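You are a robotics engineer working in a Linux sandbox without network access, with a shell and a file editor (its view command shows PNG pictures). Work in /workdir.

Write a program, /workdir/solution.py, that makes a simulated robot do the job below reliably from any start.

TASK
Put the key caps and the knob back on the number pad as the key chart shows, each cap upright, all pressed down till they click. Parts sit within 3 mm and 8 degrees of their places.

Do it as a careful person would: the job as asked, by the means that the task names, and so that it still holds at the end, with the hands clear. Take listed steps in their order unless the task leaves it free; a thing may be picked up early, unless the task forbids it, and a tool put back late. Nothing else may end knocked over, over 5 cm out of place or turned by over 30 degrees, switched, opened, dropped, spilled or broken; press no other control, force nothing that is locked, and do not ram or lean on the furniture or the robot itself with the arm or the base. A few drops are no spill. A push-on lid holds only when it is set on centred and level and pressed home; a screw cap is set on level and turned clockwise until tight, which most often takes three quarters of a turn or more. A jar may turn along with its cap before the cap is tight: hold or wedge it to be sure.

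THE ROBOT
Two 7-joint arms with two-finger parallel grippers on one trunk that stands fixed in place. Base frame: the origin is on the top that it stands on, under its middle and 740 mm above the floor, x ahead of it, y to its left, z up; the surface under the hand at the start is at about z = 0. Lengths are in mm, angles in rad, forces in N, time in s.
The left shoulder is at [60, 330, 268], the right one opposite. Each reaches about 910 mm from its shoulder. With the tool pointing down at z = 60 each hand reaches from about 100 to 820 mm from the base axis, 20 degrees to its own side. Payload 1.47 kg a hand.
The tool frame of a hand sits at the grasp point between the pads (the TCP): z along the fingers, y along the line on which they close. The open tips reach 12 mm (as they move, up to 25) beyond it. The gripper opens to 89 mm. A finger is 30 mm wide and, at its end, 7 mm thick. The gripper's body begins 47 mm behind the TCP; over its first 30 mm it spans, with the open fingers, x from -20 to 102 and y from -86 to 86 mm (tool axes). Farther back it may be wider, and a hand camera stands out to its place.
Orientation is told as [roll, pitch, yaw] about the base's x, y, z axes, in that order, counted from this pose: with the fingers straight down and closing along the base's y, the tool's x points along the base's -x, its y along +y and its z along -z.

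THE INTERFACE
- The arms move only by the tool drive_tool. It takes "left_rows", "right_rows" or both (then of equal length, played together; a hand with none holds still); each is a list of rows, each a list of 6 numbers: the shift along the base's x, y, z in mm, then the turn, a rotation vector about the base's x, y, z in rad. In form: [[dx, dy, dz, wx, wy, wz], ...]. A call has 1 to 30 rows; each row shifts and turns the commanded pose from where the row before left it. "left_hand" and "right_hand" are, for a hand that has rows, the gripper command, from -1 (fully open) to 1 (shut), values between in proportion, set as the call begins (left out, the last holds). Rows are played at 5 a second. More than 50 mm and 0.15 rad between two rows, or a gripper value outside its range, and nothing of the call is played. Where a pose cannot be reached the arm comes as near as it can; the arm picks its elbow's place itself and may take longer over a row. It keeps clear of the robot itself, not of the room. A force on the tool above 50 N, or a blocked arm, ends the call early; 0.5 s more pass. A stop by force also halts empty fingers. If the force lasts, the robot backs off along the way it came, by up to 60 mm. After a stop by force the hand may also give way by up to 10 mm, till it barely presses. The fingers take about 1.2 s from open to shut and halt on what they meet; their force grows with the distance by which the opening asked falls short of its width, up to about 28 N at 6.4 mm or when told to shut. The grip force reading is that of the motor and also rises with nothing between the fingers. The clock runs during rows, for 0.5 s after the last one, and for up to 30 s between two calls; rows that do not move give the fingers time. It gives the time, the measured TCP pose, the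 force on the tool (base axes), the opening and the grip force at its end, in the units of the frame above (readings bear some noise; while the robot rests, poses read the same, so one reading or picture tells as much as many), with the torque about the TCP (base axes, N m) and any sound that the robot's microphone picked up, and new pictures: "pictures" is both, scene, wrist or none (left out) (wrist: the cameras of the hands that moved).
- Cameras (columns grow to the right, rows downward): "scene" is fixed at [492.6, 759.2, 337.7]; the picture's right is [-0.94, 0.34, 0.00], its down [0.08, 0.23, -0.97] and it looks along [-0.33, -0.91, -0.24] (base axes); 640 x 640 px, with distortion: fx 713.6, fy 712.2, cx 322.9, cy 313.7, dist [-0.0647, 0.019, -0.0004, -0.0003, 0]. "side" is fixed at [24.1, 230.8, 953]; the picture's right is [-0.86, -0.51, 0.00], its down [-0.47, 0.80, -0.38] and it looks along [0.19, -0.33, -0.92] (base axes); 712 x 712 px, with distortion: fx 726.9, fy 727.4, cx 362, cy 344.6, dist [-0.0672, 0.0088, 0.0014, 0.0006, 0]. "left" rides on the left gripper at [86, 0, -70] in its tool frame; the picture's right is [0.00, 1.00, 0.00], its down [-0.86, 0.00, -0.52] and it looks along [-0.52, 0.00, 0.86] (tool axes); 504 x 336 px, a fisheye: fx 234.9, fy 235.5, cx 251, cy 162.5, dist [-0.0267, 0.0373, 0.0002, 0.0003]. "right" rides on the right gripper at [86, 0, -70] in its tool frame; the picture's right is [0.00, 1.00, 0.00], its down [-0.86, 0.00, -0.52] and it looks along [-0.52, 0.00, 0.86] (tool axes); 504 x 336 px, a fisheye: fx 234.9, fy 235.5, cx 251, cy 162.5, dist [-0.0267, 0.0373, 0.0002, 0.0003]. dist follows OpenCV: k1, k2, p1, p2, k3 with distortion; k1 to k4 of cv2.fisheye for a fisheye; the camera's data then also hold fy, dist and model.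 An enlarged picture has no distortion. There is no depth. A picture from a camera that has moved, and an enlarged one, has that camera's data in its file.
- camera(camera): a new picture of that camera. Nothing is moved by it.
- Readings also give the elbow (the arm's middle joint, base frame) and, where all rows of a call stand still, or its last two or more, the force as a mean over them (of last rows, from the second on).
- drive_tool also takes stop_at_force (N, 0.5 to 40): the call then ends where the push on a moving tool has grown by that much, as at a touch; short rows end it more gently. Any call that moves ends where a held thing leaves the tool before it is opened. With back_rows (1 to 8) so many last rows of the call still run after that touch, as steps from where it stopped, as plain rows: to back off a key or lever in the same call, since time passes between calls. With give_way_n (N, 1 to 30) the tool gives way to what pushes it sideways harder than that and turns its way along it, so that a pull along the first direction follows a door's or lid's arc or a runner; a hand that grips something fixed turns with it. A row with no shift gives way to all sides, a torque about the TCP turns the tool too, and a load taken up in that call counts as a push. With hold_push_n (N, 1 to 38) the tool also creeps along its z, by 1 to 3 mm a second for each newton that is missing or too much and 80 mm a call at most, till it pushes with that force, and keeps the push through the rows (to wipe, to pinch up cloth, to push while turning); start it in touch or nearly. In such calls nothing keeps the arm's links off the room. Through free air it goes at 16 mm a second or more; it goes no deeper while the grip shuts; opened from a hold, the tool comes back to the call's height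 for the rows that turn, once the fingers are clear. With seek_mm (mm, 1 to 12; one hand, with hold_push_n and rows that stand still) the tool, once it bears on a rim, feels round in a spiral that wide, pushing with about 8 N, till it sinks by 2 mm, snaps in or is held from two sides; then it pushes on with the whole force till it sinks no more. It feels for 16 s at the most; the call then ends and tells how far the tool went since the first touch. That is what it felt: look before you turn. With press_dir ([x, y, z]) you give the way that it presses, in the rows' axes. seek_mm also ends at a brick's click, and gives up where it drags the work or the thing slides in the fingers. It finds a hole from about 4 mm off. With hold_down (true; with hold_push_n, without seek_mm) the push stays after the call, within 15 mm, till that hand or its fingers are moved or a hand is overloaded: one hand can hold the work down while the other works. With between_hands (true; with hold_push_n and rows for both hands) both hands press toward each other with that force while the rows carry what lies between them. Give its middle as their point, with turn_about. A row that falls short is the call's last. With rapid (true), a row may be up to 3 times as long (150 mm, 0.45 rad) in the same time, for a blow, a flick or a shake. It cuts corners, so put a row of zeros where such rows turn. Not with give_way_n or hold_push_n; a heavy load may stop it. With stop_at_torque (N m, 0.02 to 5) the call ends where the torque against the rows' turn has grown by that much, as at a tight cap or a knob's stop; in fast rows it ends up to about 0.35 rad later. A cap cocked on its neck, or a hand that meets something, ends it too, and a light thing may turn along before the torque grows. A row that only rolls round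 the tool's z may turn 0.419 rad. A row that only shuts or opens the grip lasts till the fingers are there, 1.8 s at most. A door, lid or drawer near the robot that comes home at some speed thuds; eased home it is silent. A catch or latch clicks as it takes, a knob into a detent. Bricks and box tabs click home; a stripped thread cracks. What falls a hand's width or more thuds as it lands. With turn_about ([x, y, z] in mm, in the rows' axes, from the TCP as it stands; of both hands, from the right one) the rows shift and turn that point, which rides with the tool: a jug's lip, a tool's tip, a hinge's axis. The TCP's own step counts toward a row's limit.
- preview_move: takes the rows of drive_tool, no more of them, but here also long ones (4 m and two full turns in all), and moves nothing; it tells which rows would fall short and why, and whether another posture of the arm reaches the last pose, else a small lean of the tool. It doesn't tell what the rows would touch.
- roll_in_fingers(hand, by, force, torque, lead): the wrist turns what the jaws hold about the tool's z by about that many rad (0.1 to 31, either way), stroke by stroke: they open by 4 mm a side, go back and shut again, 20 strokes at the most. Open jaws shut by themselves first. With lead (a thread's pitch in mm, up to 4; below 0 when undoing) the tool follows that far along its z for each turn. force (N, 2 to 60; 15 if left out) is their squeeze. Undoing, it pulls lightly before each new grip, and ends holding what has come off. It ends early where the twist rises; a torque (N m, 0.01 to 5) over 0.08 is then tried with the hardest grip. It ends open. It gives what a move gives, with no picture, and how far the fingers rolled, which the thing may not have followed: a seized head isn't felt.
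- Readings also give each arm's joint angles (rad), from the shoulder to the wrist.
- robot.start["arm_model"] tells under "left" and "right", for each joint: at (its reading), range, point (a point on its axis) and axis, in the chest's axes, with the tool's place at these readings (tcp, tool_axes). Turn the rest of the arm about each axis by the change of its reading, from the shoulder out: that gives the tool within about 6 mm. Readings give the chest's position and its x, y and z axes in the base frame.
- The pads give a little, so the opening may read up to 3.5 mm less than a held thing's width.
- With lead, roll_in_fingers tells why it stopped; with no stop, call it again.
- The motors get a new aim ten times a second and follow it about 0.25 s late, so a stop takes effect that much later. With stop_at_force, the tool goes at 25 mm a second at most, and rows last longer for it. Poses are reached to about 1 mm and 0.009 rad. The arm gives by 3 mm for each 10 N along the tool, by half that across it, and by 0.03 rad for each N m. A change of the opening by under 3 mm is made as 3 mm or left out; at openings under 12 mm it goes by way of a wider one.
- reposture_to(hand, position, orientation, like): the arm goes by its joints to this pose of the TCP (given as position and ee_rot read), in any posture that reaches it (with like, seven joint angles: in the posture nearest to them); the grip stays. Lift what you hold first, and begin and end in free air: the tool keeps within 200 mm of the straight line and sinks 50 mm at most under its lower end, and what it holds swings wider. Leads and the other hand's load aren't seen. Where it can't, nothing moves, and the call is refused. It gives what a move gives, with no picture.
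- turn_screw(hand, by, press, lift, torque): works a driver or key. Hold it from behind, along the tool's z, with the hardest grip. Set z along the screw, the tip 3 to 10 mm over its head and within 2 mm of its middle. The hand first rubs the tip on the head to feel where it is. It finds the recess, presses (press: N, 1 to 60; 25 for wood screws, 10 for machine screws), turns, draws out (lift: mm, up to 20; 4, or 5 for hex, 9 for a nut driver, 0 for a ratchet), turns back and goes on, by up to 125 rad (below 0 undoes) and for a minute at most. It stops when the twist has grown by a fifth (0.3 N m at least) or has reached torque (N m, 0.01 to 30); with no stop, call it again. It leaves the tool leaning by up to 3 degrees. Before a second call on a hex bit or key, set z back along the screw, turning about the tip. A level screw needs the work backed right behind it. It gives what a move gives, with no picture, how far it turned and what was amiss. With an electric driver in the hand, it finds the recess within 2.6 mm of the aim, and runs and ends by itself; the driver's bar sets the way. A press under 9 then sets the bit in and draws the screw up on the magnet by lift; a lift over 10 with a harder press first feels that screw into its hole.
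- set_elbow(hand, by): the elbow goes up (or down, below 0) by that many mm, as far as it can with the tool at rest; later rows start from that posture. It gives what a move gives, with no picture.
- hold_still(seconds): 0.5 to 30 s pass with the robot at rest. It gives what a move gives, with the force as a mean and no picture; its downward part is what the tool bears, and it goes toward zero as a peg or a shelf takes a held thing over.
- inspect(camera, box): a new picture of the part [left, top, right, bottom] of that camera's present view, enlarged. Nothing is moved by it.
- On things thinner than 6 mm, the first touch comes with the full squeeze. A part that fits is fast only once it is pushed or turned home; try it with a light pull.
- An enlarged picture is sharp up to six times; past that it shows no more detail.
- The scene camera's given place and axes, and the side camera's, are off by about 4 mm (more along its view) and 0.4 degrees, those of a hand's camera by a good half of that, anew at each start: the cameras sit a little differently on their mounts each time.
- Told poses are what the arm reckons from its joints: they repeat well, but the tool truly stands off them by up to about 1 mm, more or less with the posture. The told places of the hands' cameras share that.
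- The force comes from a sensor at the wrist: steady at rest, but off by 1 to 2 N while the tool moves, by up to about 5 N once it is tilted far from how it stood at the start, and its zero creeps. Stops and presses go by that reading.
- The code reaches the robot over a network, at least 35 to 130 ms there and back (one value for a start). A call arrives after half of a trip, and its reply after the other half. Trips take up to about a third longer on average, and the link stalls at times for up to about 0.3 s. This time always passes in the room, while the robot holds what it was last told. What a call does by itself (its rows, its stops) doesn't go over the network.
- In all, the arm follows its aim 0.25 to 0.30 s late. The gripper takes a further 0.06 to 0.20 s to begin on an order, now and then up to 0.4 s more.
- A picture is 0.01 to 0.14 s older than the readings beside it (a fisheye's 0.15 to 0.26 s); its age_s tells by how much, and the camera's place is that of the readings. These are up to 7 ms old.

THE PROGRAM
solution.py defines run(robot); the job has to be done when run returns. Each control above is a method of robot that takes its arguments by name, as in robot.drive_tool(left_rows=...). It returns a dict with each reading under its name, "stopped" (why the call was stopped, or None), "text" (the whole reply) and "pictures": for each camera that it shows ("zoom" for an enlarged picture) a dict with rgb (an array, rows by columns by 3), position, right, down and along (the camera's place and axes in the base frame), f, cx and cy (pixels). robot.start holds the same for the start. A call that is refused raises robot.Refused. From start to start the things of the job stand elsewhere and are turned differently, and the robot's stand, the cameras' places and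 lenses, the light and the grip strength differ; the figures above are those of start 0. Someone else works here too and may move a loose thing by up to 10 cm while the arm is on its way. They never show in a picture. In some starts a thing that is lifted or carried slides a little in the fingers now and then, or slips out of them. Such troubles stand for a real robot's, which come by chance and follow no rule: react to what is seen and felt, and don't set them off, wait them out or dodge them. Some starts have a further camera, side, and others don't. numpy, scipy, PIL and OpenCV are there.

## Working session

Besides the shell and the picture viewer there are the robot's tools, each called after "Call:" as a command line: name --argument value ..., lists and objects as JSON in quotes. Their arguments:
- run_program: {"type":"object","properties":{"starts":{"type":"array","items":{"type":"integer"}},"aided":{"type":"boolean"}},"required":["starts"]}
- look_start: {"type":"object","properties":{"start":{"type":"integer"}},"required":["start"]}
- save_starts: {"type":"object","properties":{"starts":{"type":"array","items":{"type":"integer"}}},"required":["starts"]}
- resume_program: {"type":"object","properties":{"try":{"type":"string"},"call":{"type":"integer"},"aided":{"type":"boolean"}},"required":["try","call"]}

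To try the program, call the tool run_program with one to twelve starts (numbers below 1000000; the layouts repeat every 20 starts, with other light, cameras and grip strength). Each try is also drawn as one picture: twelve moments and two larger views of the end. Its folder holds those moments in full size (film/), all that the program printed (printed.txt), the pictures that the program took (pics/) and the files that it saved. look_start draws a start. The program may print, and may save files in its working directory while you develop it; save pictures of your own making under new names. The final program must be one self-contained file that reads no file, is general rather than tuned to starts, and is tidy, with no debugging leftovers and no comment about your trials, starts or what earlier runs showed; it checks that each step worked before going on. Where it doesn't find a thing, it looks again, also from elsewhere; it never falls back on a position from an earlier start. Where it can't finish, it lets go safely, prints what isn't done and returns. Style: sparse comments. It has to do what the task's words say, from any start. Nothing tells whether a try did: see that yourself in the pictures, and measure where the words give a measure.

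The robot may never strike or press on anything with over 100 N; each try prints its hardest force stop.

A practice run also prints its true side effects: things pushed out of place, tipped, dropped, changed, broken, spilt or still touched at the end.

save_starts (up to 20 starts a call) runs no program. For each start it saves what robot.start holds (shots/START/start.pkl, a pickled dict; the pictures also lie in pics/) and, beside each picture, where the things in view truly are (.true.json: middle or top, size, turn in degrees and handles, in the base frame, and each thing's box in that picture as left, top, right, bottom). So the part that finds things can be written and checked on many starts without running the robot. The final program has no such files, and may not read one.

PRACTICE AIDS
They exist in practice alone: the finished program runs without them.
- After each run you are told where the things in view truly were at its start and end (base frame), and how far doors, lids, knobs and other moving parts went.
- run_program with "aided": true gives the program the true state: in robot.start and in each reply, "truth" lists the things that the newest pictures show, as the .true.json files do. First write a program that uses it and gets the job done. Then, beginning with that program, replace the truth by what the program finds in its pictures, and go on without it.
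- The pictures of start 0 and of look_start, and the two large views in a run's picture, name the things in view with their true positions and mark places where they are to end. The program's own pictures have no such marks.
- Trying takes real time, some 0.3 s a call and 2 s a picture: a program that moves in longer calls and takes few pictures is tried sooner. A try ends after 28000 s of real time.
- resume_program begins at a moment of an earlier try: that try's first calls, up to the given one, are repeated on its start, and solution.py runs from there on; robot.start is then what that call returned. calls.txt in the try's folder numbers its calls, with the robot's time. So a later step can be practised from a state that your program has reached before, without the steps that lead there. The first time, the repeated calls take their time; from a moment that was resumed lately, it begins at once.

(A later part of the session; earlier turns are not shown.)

Call:
run_program --starts '[1,2,3,4,5,6]'

```text
start 1: the program ran to its end; ended at 842 s after 571 calls; force stops 0; side effects: none; picture: runs/014_start1/film.png
truly, at the start (base frame, mm): number pad middle [302.0, 87.0, 15.0], turned -104.0 degrees; volume knob middle [487.0, -78.0, 9.0], turned 27.0 degrees; key cap middle [349.0, -3.0, 7.0], turned -75.0 degrees; key cap middle [190.0, 51.0, 7.0], turned -57.0 degrees; key cap middle [353.0, 241.0, 7.0], turned 172.0 degrees; key cap middle [350.0, 332.0, 7.0], turned -107.0 degrees; key cap middle [371.0, -51.0, 7.0], turned -166.0 degrees; key cap middle [313.0, -119.0, 7.0], turned -17.0 degrees; key cap middle [358.0, 290.0, 7.0], turned -147.0 degrees; key cap middle [301.0, 190.0, 7.0], turned -77.0 degrees; long key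 cap middle [428.0, -166.0, 7.0], turned -37.0 degrees; key cap middle [212.0, 199.0, 7.0], turned 43.0 degrees; key cap middle [251.0, -17.0, 7.0], turned 1.0 degrees; key cap middle [211.0, 294.0, 7.0], turned 139.0 degrees; key cap middle [374.0, 193.0, 7.0], turned -83.0 degrees; key cap middle [195.0, 94.0, 7.0], turned 164.0 degrees
truly, at the end (base frame, mm): number pad middle [302.0, 86.0, 15.0], turned -103.0 degrees; volume knob middle [348.0, 46.0, 27.0], turned -121.0 degrees; key cap middle [361.0, 102.0, 25.0], turned -104.0 degrees; key cap middle [340.0, 107.0, 25.0], turned -103.0 degrees; key cap middle [335.0, 88.0, 25.0], turned -106.0 degrees; key cap middle [331.0, 70.0, 25.0], turned -102.0 degrees; key cap middle [326.0, 51.0, 25.0], turned -105.0 degrees; key cap middle [321.0, 111.0, 25.0], turned -103.0 degrees; key cap middle [317.0, 93.0, 25.0], turned -104.0 degrees; key cap middle [312.0, 74.0, 25.0], turned -100.0 degrees; long key cap middle [299.0, 58.0, 25.0], turned -103.0 degrees; key cap middle [303.0, 116.0, 25.0], turned -104.0 degrees; key cap middle [298.0, 97.0, 25.0], turned -102.0 degrees; key cap middle [294.0, 79.0, 25.0], turned -103.0 degrees; key cap middle [284.0, 120.0, 25.0], turned -104.0 degrees; key cap middle [280.0, 102.0, 25.0], turned -103.0 degrees
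me 21.3 [-0.1  0.9  1.1]
  stands 6 0.992 [-0.06 -0.25  0.  ] 0.254
    ['heard: snap'] [294.7  80.6  56.5]
  press 1.0 -0.2 [-1.8 -3.5 12.2] True
== 2 fit_part right 1.151 [ 1.26  0.09  0.    2.3  -0.    0.75  1.54] 3 636.9
  look 2 2 0.995 [195.71  95.56  14.34] [1.46 1.93 0.  ] 164.088
  table 0.355 z err 0.233 0 xy [0.69 0.54]
  pad [-0.37 -0.58  0.    0.  ] free z 0.725 -103.556 8 7
  held 2 0.974 [ 0.63 -0.25 22.24] was [ 0.45  0.21 22.24] free 0.977 [ 1.98 -0.22 20.74] [0.61 0.01 0.44] gap 14.8
  set (0, 0) [ 0.33  0.81 25.05] True [ 0.31 -0.26 20.75] home 21.306 [-0.4  1.1  1.5]
  stands 2 0.989 [0.74 0.01 0.  ] 0.586
    ['heard: snap'] [279.2 102.2  56.4]
  press 1.05 -0.35 [-3.  -4.7 12.3] True
== Del fit_part right 3.117 [ 1.16  0.6   0.    1.56  0.    0.99 -0.91] 2 674.2
  look Del Del 0.993 [305.07 234.7   14.35] [-0.97  3.18  0.  ] 28.499
  table 0.444 z err -0.856 4 xy [ 0.03 -0.3 ]
  pad [ 0.25  0.23 -0.    0.  ] free z -0.427 -103.379 13 13
  held Del 0.955 [-2.12 -0.98 21.26] was [ 0.32  0.12 21.26] free 0.956 [-1.46 -0.98 20.54] [ 0.77  0.46 -0.37] gap 14.8
  set (0, 0) [ 0.01 -0.35 24.57] True [ 0.31  0.05 21.77] home 22.289 [-0.2  0.8  1.1]
  stands Del 0.974 [-0.03 -0.2  -0.  ] 0.223
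    ['heard: snap'] [256.3  89.5  56.6]
  press 1.0 -0.1 [-2.  -2.7 12.2] True
== - fit_part left 17.421 [ 0.88  0.23  0.    2.12  0.    0.79 -2.01] 1 516.7
  look - - 0.996 [371.78 -50.41  13.64] [-0.86 -0.35  0.  ] -165.956
  table -0.456 z err -0.156 3 xy [0.82 0.31]
  pad [-0.45 -0.58  0.   -0.  ] free z 0.148 -103.491 7 7
  held - 0.979 [ 2.31 -0.66 22.05] was [ 0.85 -0.22 22.05] free 0.98 [ 3.34 -0.69 20.94] [ 0.73 -0.66 -0.19] gap 14.8
  set (0, 0) [-0.26  0.44 24.74] True [ 0.04  0.14 21.04] home 21.498 [ 0.8 -0.4  0.3]
  stands - 0.993 [-0.64  0.21 -0.  ] -2.084
    ['heard: snap'] [327.7  50.7  55.8]
  press 1.05 -0.15 [-2.5  1.4 11.9] True
== knob fetch left 34.532 [ 0.82  0.66  0.    1.4  -0.18  1.27 -0.68] 0.0 -0.25 767.0
   route 2 12.518 9.518
  put down knob [ 395.48 -110.91   17.84]
== knob fit_part left 11.934 [ 0.52  0.45  0.45  1.85 -0.24  0.9  -2.05] 2.5 791.5
  table -0.497 z err -0.318 0 xy [ 0.1  -0.39]
  pad [-0.39  0.2  -0.   -0.  ] free z -0.185 -103.538 7 7
  knob held [np.float64(2.7), np.float64(-0.5735896066915822), 0]
  set (0, 0) [ 0.11  0.35 31.82] True [-0.09  0.15 19.02] home 23.5 [ 0.  -0.3  0.7]
  stands [-0.27 -0.04  0.  ]
    ['heard: snap'] [348.5  46.2  59.9]
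  press 1.05 -0.15 [-3.3  3.7 18. ] True
Not done: []

start 2: the program ran to its end; ended at 1053 s after 760 calls; force stops 0; side effects: none; picture: runs/014_start2/film.png
truly, at the start (base frame, mm): number pad middle [313.0, -14.0, 15.0], turned -82.0 degrees; volume knob middle [491.0, -23.0, 9.0], turned 127.0 degrees; key cap middle [367.0, -104.0, 7.0], turned -126.0 degrees; key cap middle [207.0, -69.0, 7.0], turned -57.0 degrees; key cap middle [467.0, 123.0, 7.0], turned -124.0 degrees; key cap middle [349.0, 239.0, 7.0], turned -80.0 degrees; key cap middle [452.0, -60.0, 7.0], turned -144.0 degrees; key cap middle [245.0, -114.0, 7.0], turned -45.0 degrees; key cap middle [342.0, 156.0, 7.0], turned -175.0 degrees; key cap middle [316.0, 93.0, 7.0], turned -43.0 degrees; long key cap middle [420.0, -239.0, 7.0], turned -60.0 degrees; key cap middle [118.0, 83.0, 7.0], turned -76.0 degrees; key cap middle [216.0, -154.0, 7.0], turned -32.0 degrees; key cap middle [167.0, 115.0, 7.0], turned 135.0 degrees; key cap middle [440.0, -19.0, 7.0], turned 48.0 degrees; key cap middle [145.0, -46.0, 7.0], turned -19.0 degrees
truly, at the end (base frame, mm): number pad middle [313.0, -14.0, 15.0], turned -81.0 degrees; volume knob middle [370.0, -34.0, 27.0], turned 45.0 degrees; key cap middle [362.0, 22.0, 25.0], turned -81.0 degrees; key cap middle [340.0, 19.0, 25.0], turned -83.0 degrees; key cap middle [343.0, 0.0, 25.0], turned -81.0 degrees; key cap middle [346.0, -19.0, 25.0], turned -80.0 degrees; key cap middle [348.0, -37.0, 25.0], turned -78.0 degrees; key cap middle [321.0, 16.0, 25.0], turned -82.0 degrees; key cap middle [324.0, -3.0, 25.0], turned -81.0 degrees; key cap middle [327.0, -21.0, 25.0], turned -80.0 degrees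; long key cap middle [320.0, -42.0, 25.0], turned -84.0 degrees; key cap middle [302.0, 13.0, 25.0], turned -80.0 degrees; key cap middle [305.0, -5.0, 25.0], turned -84.0 degrees; key cap middle [308.0, -24.0, 25.0], turned -80.0 degrees; key cap middle [283.0, 11.0, 25.0], turned -81.0 degrees; key cap middle [286.0, -8.0, 26.0], turned -82.0 degrees
xy [-0.07  0.89]
  pad [-0.45 -0.29 -0.   -0.  ] free z -0.398 -81.521 9 9
  held 0 0.99 [ 1.09  1.02 22.06] was [ 0.74 -0.77 22.06] free 0.99 [ 0.49  1.04 22.73] [ 0.43  0.67 -0.23] gap 14.4
  set (0, 0) [ 0.47 -0.58 24.54] True [ 0.37 -0.68 21.94] home 21.489 [1.2 0.1 0.8]
  set (1.2, 0) [ 0.88 -1.39 24.23] True [ 0.38 -1.29 21.93] home 21.489 [0.8 0.3 1.3]
  set (-1.2, 0) [ 0.    0.7  24.54] True [-0.33  0.46 21.84] home 21.489 [1. 0. 1.]
  set (0, 1.2) [-1.02  0.11 24.53] True [-0.92 -0.09 21.93] home 21.489 [1.2 0.  1. ]
  set (0, -1.2) [ 1.2   0.67 24.83] True [ 0.8   0.37 22.03] home 21.489 [1.1 0.1 1. ]
  set (2.3, 0) [-0.11 -2.13 24.43] True [-0.1  -1.8  22.34] home 21.489 [1.1 0.9 0. ]
  set (-2.3, 0) [ 0.39  3.07 24.73] True [ 0.39  2.97 23.23] home 21.489 [1.3 0.2 0.3]
TROUBLE held 0 it does not go onto its stem [265.9   2.9  59.8] 14.4
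  put down 0 [184.89   9.41  14.84]
TROUBLE 0 it does not go onto its stem
  now 0 (np.float32(0.9793774), array([185.12,   9.67,  14.  ]), np.float64(-0.781701040614293)) [array([370.63, -32.11,  14.  ]), array([339.06, 364.61,  14.  ]), array([377.94, 364.11,  14.  ]), array([250.62, -26.13,  14.  ]), array([303.84, -46.63,  14.  ])]
== 0 fit_part left 0.72 [ 1.2  -0.23  0.    2.66  0.    0.71  0.42] 1 948.0
  look 0 0 0.999 [184.79  10.    14.54] [-0.33  0.33  0.  ] -45.03
  table 0.436 z err 0.251 1 xy [-0.29  0.  ]
  pad [ 0.32 -0.11 -0.    0.  ] free z -0.03 -81.384 9 9
  held 0 0.99 [ 0.18  0.7  22.36] was [ 0.14 -0.25 22.36] free 0.99 [ 0.14  0.7  22.41] [ 0.07  0.86 -0.08] gap 14.4
  set (0, 0) [-0.22 -0.21 25.13] True [-0.42 -0.21 21.73] home 21.3 [1.2 0.5 1. ]
  set (1.2, 0) [ 0.45 -1.19 25.03] True [ 0.55 -1.09 21.83] home 21.3 [1.  0.5 0.3]
  set (-1.2, 0) [-0.    0.98 24.33] True [-0.    0.68 21.53] home 21.3 [1.1 0.2 1.1]
  set (0, 1.2) [-0.96  0.35 24.23] True [-0.56  0.05 21.23] home 21.3 [1.6 0.7 1.1]
  stands 0 0.997 [-0.4   0.26 -0.  ] 0.532
    ['heard: snap'] [265.7  -2.4  56.7]
  press 1.15 -0.05 [-2.5  1.7  9.4] True
== knob fit_part left 4.912 [ 0.69  0.42  0.    1.84 -0.    0.88 -2.46] 3.0 1000.1
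  table 0.279 z err -0.194 0 xy [ 0.02 -0.23]
  pad [ 0.05 -0.01 -0.   -0.  ] free z -0.106 -81.421 10 10
  knob held [np.float64(-0.13333333333333286), np.float64(0.28956903127383665), 0]
  set (0, 0) [ 0.05 -0.14 31.87] True [ 0.35 -0.34 18.67] home 23.5 [1.  0.5 0.5]
  stands [ 0.13 -0.36 -0.  ]
    ['heard: snap'] [369.8 -34.3  60.3]
  press 0.75 -0.55 [-2.6  4.6 18. ] True
Not done: ['2']

start 3: the program ran to its end; ended at 960 s after 665 calls; force stops 0; side effects: none; picture: runs/014_start3/film.png
truly, at the start (base frame, mm): number pad middle [355.0, 4.0, 15.0], turned -101.0 degrees; volume knob middle [443.0, -158.0, 9.0], turned 94.0 degrees; key cap middle [346.0, -110.0, 7.0], turned -95.0 degrees; key cap middle [236.0, 2.0, 7.0], turned -75.0 degrees; key cap middle [375.0, 136.0, 7.0], turned -176.0 degrees; key cap middle [426.0, 204.0, 7.0], turned -150.0 degrees; key cap middle [234.0, -79.0, 7.0], turned -21.0 degrees; key cap middle [148.0, -123.0, 7.0], turned -17.0 degrees; key cap middle [421.0, 101.0, 7.0], turned -170.0 degrees; key cap middle [190.0, 39.0, 7.0], turned -70.0 degrees; long key cap middle [268.0, -288.0, 7.0], turned -60.0 degrees; key cap middle [102.0, 161.0, 7.0], turned 38.0 degrees; key cap middle [376.0, -167.0, 7.0], turned 31.0 degrees; key cap middle [181.0, 198.0, 7.0], turned 127.0 degrees; key cap middle [308.0, 98.0, 7.0], turned -126.0 degrees; key cap middle [307.0, 152.0, 7.0], turned 66.0 degrees
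truly, at the end (base frame, mm): number pad middle [356.0, 5.0, 15.0], turned -100.0 degrees; volume knob middle [404.0, -33.0, 28.0], turned -2.0 degrees; key cap middle [414.0, 23.0, 25.0], turned -100.0 degrees; key cap middle [392.0, 27.0, 25.0], turned -100.0 degrees; key cap middle [389.0, 9.0, 25.0], turned -100.0 degrees; key cap middle [385.0, -10.0, 25.0], turned -103.0 degrees; key cap middle [382.0, -29.0, 25.0], turned -100.0 degrees; key cap middle [373.0, 31.0, 25.0], turned -102.0 degrees; key cap middle [370.0, 12.0, 25.0], turned -102.0 degrees; key cap middle [366.0, -7.0, 25.0], turned -101.0 degrees; long key cap middle [354.0, -24.0, 25.0], turned -101.0 degrees; key cap middle [355.0, 34.0, 25.0], turned -99.0 degrees; key cap middle [351.0, 15.0, 25.0], turned -100.0 degrees; key cap middle [348.0, -3.0, 25.0], turned -101.0 degrees; key cap middle [336.0, 38.0, 25.0], turned -100.0 degrees; key cap middle [332.0, 19.0, 25.0], turned -100.0 degrees
591311)) [array([340.23, 378.63,  14.  ]), array([279.95, 312.22,  14.  ]), array([290.38,  22.56,  14.  ]), array([408.06, -30.96,  14.  ])]
== 4 fit_part right 29.553 [ 0.64 -0.07  0.    2.49 -0.    0.72 -2.46] 3 776.3
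  look 4 4 0.991 [373.88 -93.86  14.06] [-0.1   0.14  0.  ] -2.26
  table 0.147 z err 0.24 0 xy [-0.68 -0.14]
  pad [ 0.1  -0.59  0.    0.  ] free z 0.291 -100.451 7 6
  held 4 0.967 [ 0.51  1.59 22.25] was [-0.67  0.31 22.25] free 0.972 [ 3.35  1.68 19.1 ] [ 0.25  1.43 -0.15] gap 14.3
  set (0, 0) [-0.41  0.44 24.09] True [-0.06 -0.13 20.99] home 21.301 [0.2 0.2 0. ]
  stands 4 0.984 [-0.44  0.05 -0.  ] 1.142
    ['heard: snap'] [356.3  33.   56.1]
  press 0.989 -0.211 [-1.1 -1.9  9.9] True
== 6 fit_part right 1.01 [ 0.68 -0.12  0.    2.55 -0.    0.71  2.25] 2 821.1
  look 6 6 0.998 [351.75 -93.71  14.07] [-0.57  0.22  0.  ] -179.949
  table 0.247 z err 0.24 1 xy [ 0.05 -0.99]
  pad [-0.08  0.68  0.   -0.  ] free z 0.132 -100.628 13 13
  held 6 0.969 [ 0.81  0.36 22.56] was [ 0.06  0.14 22.55] free 0.97 [ 1.47  0.36 21.83] [ 0.82  1.36 -0.5 ] gap 14.3
  set (0, 0) [ 0.17  0.13 24.64] True [-0.03  0.13 20.44] home 21.3 [ 0.2  0.6 -0.1]
  stands 6 0.991 [-0.46  0.18 -0.  ] -0.375
    ['heard: snap'] [349.4  -3.4  56.2]
  press 1.05 -0.15 [-2.  -2.4 10.8] True
== knob fit_part right 0.912 [ 0.42  0.02  0.    2.39 -0.    0.73 -1.15] 2.0 861.9
  table 0.082 z err -0.297 0 xy [-0.09  0.1 ]
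  pad [-0.39  0.6  -0.    0.  ] free z -0.208 -100.494 6 6
  knob held [np.float64(1.533333333333334), np.float64(-0.24317661560133835), 0]
  set (0, 0) [ 0.02  0.09 32.23] True [ 0.12  0.19 19.63] home 23.5 [-0.7  0.7  0.1]
  stands None
TROUBLE knob it does not stand on its stem
  now knob None [array([340.23, 378.63,  14.  ]), array([279.95, 312.22,  14.  ]), array([290.38,  22.56,  14.  ]), array([ 527.59, -194.33,   14.  ])]
survey again [] [array([ 525.97, -195.53,   14.  ]), array([11.95, 13.06, 14.  ]), array([291.33,  24.22,  14.  ]), array([295.21,  -0.51,  14.  ]), array([341.76, 368.92,  14.  ]), array([276.92, 299.33,  14.  ]), array([271.03, 306.51,  14.  ])]
survey again [] [array([356.68, 372.7 ,  14.  ]), array([370.36, 374.14,  14.  ]), array([280.5 , 312.16,  14.  ]), array([275.94, 304.48,  14.  ]), array([287.02,  22.46,  14.  ]), array([  28.54, -398.99,   14.  ])]
survey again [] [array([350.41, 375.03,  14.  ]), array([261.29, 296.45,  14.  ]), array([266.99, 304.18,  14.  ]), array([287.46,  18.47,  14.  ])]
Not done: ['Del', 'knob']

start 4: the program ran to its end; ended at 759 s after 585 calls; force stops 0; side effects: none; picture: runs/014_start4/film.png
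truly, at the start (base frame, mm): number pad middle [272.0, -16.0, 15.0], turned -85.0 degrees; volume knob middle [382.0, -13.0, 9.0], turned -168.0 degrees; key cap middle [380.0, -128.0, 7.0], turned -116.0 degrees; key cap middle [252.0, -111.0, 7.0], turned -39.0 degrees; key cap middle [397.0, 100.0, 7.0], turned -157.0 degrees; key cap middle [358.0, 260.0, 7.0], turned -74.0 degrees; key cap middle [386.0, -203.0, 7.0], turned 169.0 degrees; key cap middle [222.0, -164.0, 7.0], turned 4.0 degrees; key cap middle [198.0, 102.0, 7.0], turned -148.0 degrees; key cap middle [384.0, 51.0, 7.0], turned -97.0 degrees; long key cap middle [396.0, -253.0, 7.0], turned -80.0 degrees; key cap middle [101.0, 144.0, 7.0], turned 49.0 degrees; key cap middle [394.0, -53.0, 7.0], turned 2.0 degrees; key cap middle [154.0, 191.0, 7.0], turned -43.0 degrees; key cap middle [291.0, 72.0, 7.0], turned -95.0 degrees; key cap middle [299.0, 147.0, 7.0], turned -163.0 degrees
truly, at the end (base frame, mm): number pad middle [272.0, -16.0, 15.0], turned -85.0 degrees; volume knob middle [382.0, -13.0, 9.0], turned -168.0 degrees; key cap middle [323.0, 17.0, 25.0], turned -85.0 degrees; key cap middle [301.0, 15.0, 25.0], turned -85.0 degrees; key cap middle [303.0, -4.0, 25.0], turned -85.0 degrees; key cap middle [304.0, -23.0, 25.0], turned -85.0 degrees; key cap middle [306.0, -42.0, 25.0], turned -85.0 degrees; key cap middle [282.0, 13.0, 25.0], turned -85.0 degrees; key cap middle [284.0, -6.0, 25.0], turned -85.0 degrees; key cap middle [285.0, -25.0, 25.0], turned -85.0 degrees; long key cap middle [278.0, -45.0, 25.0], turned -85.0 degrees; key cap middle [263.0, 11.0, 25.0], turned -84.0 degrees; key cap middle [265.0, -8.0, 25.0], turned -84.0 degrees; key cap middle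 [266.0, -27.0, 25.0], turned -86.0 degrees; key cap middle [244.0, 10.0, 25.0], turned -85.0 degrees; key cap middle [246.0, -9.0, 25.0], turned -85.0 degrees
[-1.01  0.09 -0.  ] -0.114
    ['heard: snap'] [225.9  -1.8  56.5]
  press 0.95 -0.15 [-1.7  2.  12.3] True
== 8 fit_part right 0.754 [ 1.26  0.12  0.    2.26 -0.    0.76  2.28] 2 12.4
gauge right [262.73 -16.09  -0.28  -1.48] 18
gauge right [264.01 -18.33  -0.3   -1.48] 18
gauged [ 1.34  0.67 -0.29] [264.03 -16.83   0.    -1.48]
  look 8 8 0.997 [196.55 102.82  14.  ] [-1.19 -0.89  0.  ] -148.236
  table 0.059 z err 0.129 2 xy [-0.85  0.18]
  pad [-0.59  0.46  0.    0.  ] free z 0.228 -84.848 10 10
  held 8 0.968 [ 0.14 -1.   22.14] was [ 0.54 -0.55 22.14] free 0.968 [ 0.2  -1.   22.08] [-0.15 -0.64  0.23] gap 14.4
  set (0, 0) [-0.5 -0.5 24.4] True [-0.1 -0.5 21.2] home 21.409 [-1.1  0.   0. ]
  stands 8 0.992 [0.19 0.52 0.  ] 0.147
    ['heard: snap'] [281.8  -4.9  56.4]
  press 1.299 0.099 [-4.  -3.5 11.6] True
== 4 fit_part right 2.254 [ 1.49  0.18  0.    2.18 -0.    0.78 -0.94] 2 628.5
  look 4 4 0.99 [ 99.6  143.49  14.06] [-0.22 -1.96  0.  ] 49.039
  table 0.144 z err -0.156 1 xy [ 0.5  -0.59]
  pad [ 0.76  0.04 -0.    0.  ] free z -0.211 -84.69 12 12
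  held 4 0.959 [-1.63 -0.87 21.86] was [ 0.81  0.12 21.85] free 0.961 [ 0.2  -0.84 19.96] [ 0.4   0.47 -0.2 ] gap 14.8
  set (0, 0) [-0.34  0.28 24.44] True [-0.34  0.2  20.93] home 21.69 [-1.6 -1.  -0.7]
  stands 4 0.986 [-0.31  0.28  0.  ] 1.177
    ['heard: snap'] [261.9  12.8  56.1]
  press 0.85 -0.55 [-3.6 -4.2 13.1] True
== 6 fit_part right 1.088 [ 1.39  0.34  0.    1.95 -0.    0.85  0.57] 2 665.2
  look 6 6 0.996 [153.42 191.43  14.1 ] [-0.44 -1.89  0.  ] -42.902
  table 0.344 z err 0.044 2 xy [-0.12 -0.43]
  pad [-0.18  0.44  0.   -0.  ] free z 0.113 -84.803 12 12
  held 6 0.97 [-0.88 -1.08 22.35] was [ 0.28 -0.3  22.36] free 0.972 [-0.55 -1.09 21.99] [-0.07  1.93 -0.78] gap 14.4
  set (0, 0) [ 0.56  0.46 24.4 ] True [ 0.16  0.16 20.6 ] home 21.3 [-1.4 -0.6  0. ]
  stands 6 0.993 [-0.21  0.05 -0.  ] -1.033
    ['heard: snap'] [265.6 -25.2  56.3]
  press 1.0 -0.2 [-3.3 -2.9 11.5] True
   route 2 48.96 15
survey again [] [array([200.79, -18.67,  14.  ]), array([327.35, -37.01,  14.  ]), array([ 6.94, 17.13, 14.  ]), array([337.74, 375.79,  14.  ])]
survey again [] [array([357.35, 375.05,  14.  ]), array([370.47, 376.43,  14.  ]), array([279.51, 304.33,  14.  ]), array([276.4 , 306.67,  14.  ]), array([  33.8 , -396.51,   14.  ])]
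survey again [] [array([337.81, 371.2 ,  14.  ]), array([262.59, 315.06,  14.  ]), array([267.39, 306.59,  14.  ]), array([326.47, -37.38,  14.  ])]
Not done: ['knob']

start 5: the program ran to its end; ended at 799 s after 615 calls; force stops 0; side effects: none; picture: runs/014_start5/film.png
truly, at the start (base frame, mm): number pad middle [274.0, 91.0, 15.0], turned -110.0 degrees; volume knob middle [387.0, -75.0, 9.0], turned -166.0 degrees; key cap middle [399.0, 56.0, 7.0], turned -128.0 degrees; key cap middle [160.0, 96.0, 7.0], turned -76.0 degrees; key cap middle [394.0, 215.0, 7.0], turned 109.0 degrees; key cap middle [293.0, 233.0, 7.0], turned -81.0 degrees; key cap middle [349.0, -74.0, 7.0], turned -152.0 degrees; key cap middle [163.0, -24.0, 7.0], turned -9.0 degrees; key cap middle [340.0, 247.0, 7.0], turned 170.0 degrees; key cap middle [255.0, 217.0, 7.0], turned -46.0 degrees; long key cap middle [365.0, -127.0, 7.0], turned -71.0 degrees; key cap middle [49.0, 204.0, 7.0], turned 95.0 degrees; key cap middle [233.0, -52.0, 7.0], turned -18.0 degrees; key cap middle [146.0, 227.0, 7.0], turned -18.0 degrees; key cap middle [318.0, 190.0, 7.0], turned 94.0 degrees; key cap middle [153.0, 168.0, 7.0], turned 71.0 degrees
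truly, at the end (base frame, mm): number pad middle [274.0, 91.0, 15.0], turned -110.0 degrees; volume knob middle [315.0, 46.0, 27.0], turned 36.0 degrees; key cap middle [334.0, 100.0, 25.0], turned -110.0 degrees; key cap middle [313.0, 107.0, 25.0], turned -111.0 degrees; key cap middle [307.0, 89.0, 25.0], turned -110.0 degrees; key cap middle [300.0, 71.0, 25.0], turned -110.0 degrees; key cap middle [294.0, 53.0, 25.0], turned -110.0 degrees; key cap middle [295.0, 114.0, 25.0], turned -108.0 degrees; key cap middle [289.0, 96.0, 25.0], turned -110.0 degrees; key cap middle [282.0, 78.0, 25.0], turned -110.0 degrees; long key cap middle [365.0, -127.0, 7.0], turned -71.0 degrees; key cap middle [49.0, 204.0, 7.0], turned 95.0 degrees; key cap middle [271.0, 102.0, 25.0], turned -112.0 degrees; key cap middle [265.0, 84.0, 25.0], turned -110.0 degrees; key cap middle [260.0, 126.0, 25.0], turned -110.0 degrees; key cap middle [253.0, 109.0, 25.0], turned -108.0 degrees
125.82,   14.  ]), array([ 264.89, -147.29,   14.  ]), array([319.18,  48.84,  14.  ]), array([ 28.87, 273.47,  14.  ])]
== 4 fit_part right 20.528 [ 1.59  0.36  0.    1.93 -0.    0.85  1.5 ] 0 666.6
   route 2 9.666 6.666
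TROUBLE 4 it found no way there; nothing moved
  now 4 (np.float32(0.973847), array([ 49.14, 206.06,  14.  ]), np.float64(1.6595129709861804)) [array([ 368.02, -125.82,   14.  ]), array([ 264.89, -147.29,   14.  ]), array([319.18,  48.84,  14.  ]), array([ 28.93, 273.36,  14.  ])]
== 4 fit_part right 20.705 [ 1.59  0.36  0.    1.93 -0.    0.85  1.5 ] 0 678.0
   route 2 9.541 6.541
TROUBLE 4 it found no way there; nothing moved
  now 4 (np.float32(0.9742439), array([ 48.71, 206.11,  14.  ]), np.float64(1.6602124644565541)) [array([ 368.02, -125.82,   14.  ]), array([ 264.89, -147.29,   14.  ]), array([319.18,  48.84,  14.  ]), array([ 28.85, 273.31,  14.  ])]
== knob fit_part right 1.359 [ 0.66  0.    0.    2.41 -0.    0.73 -2.48] 3.0 689.3
  table 0.479 z err 0.206 1 xy [-0.34  0.49]
    ['stopped in row 9 (right hand): the held thing left the tool; the commanded pose is now the measured one'] [346.7  -4.9  79.5]
TROUBLE held knob stopped in row 9 (right hand): the held thing left the tool; the commanded pose is now the measured one [346.7  -4.9  79.5] 10.0
TROUBLE knob stopped in row 9 (right hand): the held thing left the tool; the commanded pose is now the measured one
  now knob None [array([ 264.89, -147.29,   14.  ]), array([ 28.85, 273.31,  14.  ]), array([313.13,  49.67,  14.  ]), array([ 364.63, -126.66,   14.  ])]
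survey again ['4', 'knob'] [array([214.37, 107.29,  14.  ]), array([319.69,  44.16,  14.  ]), array([ 366.62, -127.68,   14.  ]), array([ 262.28, -149.57,   14.  ])]
== knob fit_part left 1.261 [ 0.87  0.14  0.    2.24 -0.    0.76  2.44] 2.0 733.7
gauge left [269.31  93.86   1.41  -1.92] 18
gauge left [268.53  91.49   1.39  -1.92] 18
gauged [ 1.08 -0.62  1.4 ] [268.96  92.67   0.    -1.92]
  table 0.579 z err -0.194 0 xy [ 0.1  -0.83]
  pad [-0.27  0.32  0.   -0.  ] free z 0.165 -110.146 8 7
  knob held [np.float64(0.5333333333333341), np.float64(-0.34026059706415956), 0]
  set (0, 0) [-1.04  0.36 31.4 ] True [-0.24  0.16 19.3 ] home 23.5 [-0.4 -0.2  0.6]
  stands [ 1.42  0.39 -0.  ]
    ['heard: snap'] [315.5  44.9  60.6]
  press 1.279 -0.221 [-4.   3.7 18.3] True
survey again ['4'] [array([227.19, 403.49,  14.  ]), array([ 367.32, -129.09,   14.  ]), array([ 263.3 , -150.99,   14.  ])]
Not done: ['4', '+', 'Enter']

start 6: the program ran to its end; ended at 829 s after 577 calls; force stops 0; side effects: none; picture: runs/014_start6/film.png
truly, at the start (base frame, mm): number pad middle [302.0, 6.0, 15.0], turned -95.0 degrees; volume knob middle [442.0, -149.0, 9.0], turned -162.0 degrees; key cap middle [431.0, -52.0, 7.0], turned -124.0 degrees; key cap middle [222.0, -114.0, 7.0], turned -110.0 degrees; key cap middle [411.0, 69.0, 7.0], turned 139.0 degrees; key cap middle [457.0, 192.0, 7.0], turned -131.0 degrees; key cap middle [348.0, -203.0, 7.0], turned -20.0 degrees; key cap middle [198.0, -71.0, 7.0], turned -50.0 degrees; key cap middle [244.0, 187.0, 7.0], turned -175.0 degrees; key cap middle [275.0, 96.0, 7.0], turned -74.0 degrees; long key cap middle [336.0, -285.0, 7.0], turned -56.0 degrees; key cap middle [191.0, 228.0, 7.0], turned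 -21.0 degrees; key cap middle [253.0, -180.0, 7.0], turned 13.0 degrees; key cap middle [383.0, 168.0, 7.0], turned -172.0 degrees; key cap middle [314.0, 147.0, 7.0], turned -112.0 degrees; key cap middle [217.0, 112.0, 7.0], turned 152.0 degrees
truly, at the end (base frame, mm): number pad middle [302.0, 7.0, 15.0], turned -96.0 degrees; volume knob middle [353.0, -27.0, 27.0], turned 56.0 degrees; key cap middle [359.0, 30.0, 25.0], turned -96.0 degrees; key cap middle [337.0, 32.0, 25.0], turned -96.0 degrees; key cap middle [335.0, 13.0, 25.0], turned -92.0 degrees; key cap middle [333.0, -6.0, 25.0], turned -95.0 degrees; key cap middle [331.0, -25.0, 25.0], turned -97.0 degrees; key cap middle [318.0, 34.0, 25.0], turned -95.0 degrees; key cap middle [316.0, 15.0, 25.0], turned -96.0 degrees; key cap middle [314.0, -4.0, 25.0], turned -94.0 degrees; long key cap middle [302.0, -22.0, 25.0], turned -98.0 degrees; key cap middle [299.0, 36.0, 25.0], turned -94.0 degrees; key cap middle [297.0, 17.0, 25.0], turned -95.0 degrees; key cap middle [295.0, -2.0, 25.0], turned -95.0 degrees; key cap middle [280.0, 38.0, 25.0], turned -95.0 degrees; key cap middle [278.0, 19.0, 25.0], turned -96.0 degrees
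9  0.34 25.12] True [-0.06  0.26 20.93] home 21.496 [ 0.  -0.3  0.6]
  stands 8 0.993 [-1.09  0.45 -0.01] 0.046
    ['heard: snap'] [317.9  16.6  56.8]
  press 1.05 -0.25 [-2.  -2.2 11.3] True
== 4 fit_part right 1.582 [ 1.34  0.46  0.    1.77 -0.    0.91  0.15] 2 676.3
  look 4 4 0.991 [192.91 229.73  14.84] [4.19 3.24 0.  ] -21.444
  table 0.644 z err -0.056 0 xy [-0.81  0.07]
  pad [ 0.23 -0.16 -0.    0.  ] free z -0.141 -95.793 13 12
  held 4 0.954 [-0.53 -0.92 21.96] was [ 0.22  0.69 21.96] free 0.954 [ 1.   -0.94 20.31] [ 0.81 -0.11  0.07] gap 14.8
  set (0, 0) [-0.05  0.27 24.44] True [ 0.15  0.37 21.04] home 21.593 [ 0.1 -0.2  0.2]
  stands 4 0.983 [-0.34  0.34 -0.  ] 1.567
    ['heard: snap'] [300.6  38.   57.1]
  press 1.25 0.05 [-1.4 -2.2 10.5] True
== 2 fit_part right 1.202 [ 1.23  0.16  0.    2.21 -0.    0.77  0.15] 0 710.5
  look 2 2 0.993 [218.83 112.93  14.74] [3.69 1.49 0.  ] 151.87
  table 1.044 z err -0.256 0 xy [-0.23 -0.03]
  pad [ 0.43 -0.58 -0.   -0.  ] free z -0.304 -95.989 8 8
  held 2 0.962 [-2.35  0.14 21.86] was [ 0.09  0.1  21.86] free 0.963 [-2.66  0.15 22.2 ] [-0.23 -0.38 -0.21] gap 14.4
  set (0, 0) [ 0.03  0.23 24.13] True [-0.16  0.4  21.23] home 21.694 [0.1 0.4 0.3]
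  stands 2 0.989 [-0.04  0.5   0.  ] -0.156
    ['heard: snap'] [280.1  19.4  56.8]
  press 1.25 -0.25 [-3.6 -3.5 11. ] True
== Del fit_part right 1.594 [ 1.32  0.08  0.    2.31 -0.    0.75 -0.49] 2 745.4
  look Del Del 0.992 [175.28 100.27  14.84] [3.93 1.61 0.  ] 13.404
  table 0.744 z err 0.144 0 xy [1.12 0.13]
  pad [-0.23  0.86  0.    0.  ] free z 0.077 -95.864 13 13
  held Del 0.952 [ 1.28 -0.78 22.05] was [ 0.21 -1.11 22.05] free 0.955 [ 2.5  -0.79 20.71] [ 1.01 -0.45  0.27] gap 14.8
  set (0, 0) [-0.64  0.44 24.44] True [-0.04  0.34 20.94] home 21.497 [0.1 0.3 0.1]
  stands Del 0.983 [-0.45  0.07 -0.  ] 0.492
    ['heard: snap'] [258.7   2.8  56.8]
  press 1.05 -0.25 [-1.8 -3.6 12.1] True
== knob fit_part right 1.356 [ 0.44  0.02  0.    2.39 -0.    0.73 -1.91] 2.5 780.8
   reposture off [ 0.44  0.02  0.    2.39 -0.    0.73 -1.91] [ 0.81  0.02 -0.37  2.39  0.02  0.73 -1.93]
  table 0.779 z err 0.106 0 xy [-0.21  0.62]
  pad [-0.42 -0.21  0.   -0.  ] free z 0.115 -95.879 6 6
  knob held [np.float64(2.3666666666666663), np.float64(-0.03557556497175157), 0]
  set (0, 0) [-0.21  0.65 31.48] True [-0.01  0.15 19.18] home 23.5 [0.  0.  0.2]
  stands [1.62 0.6  0.  ]
    ['heard: snap'] [354.7 -25.1  60.8]
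  press 0.95 -0.25 [-3.5 -3.2 15.3] True
Not done: []
```

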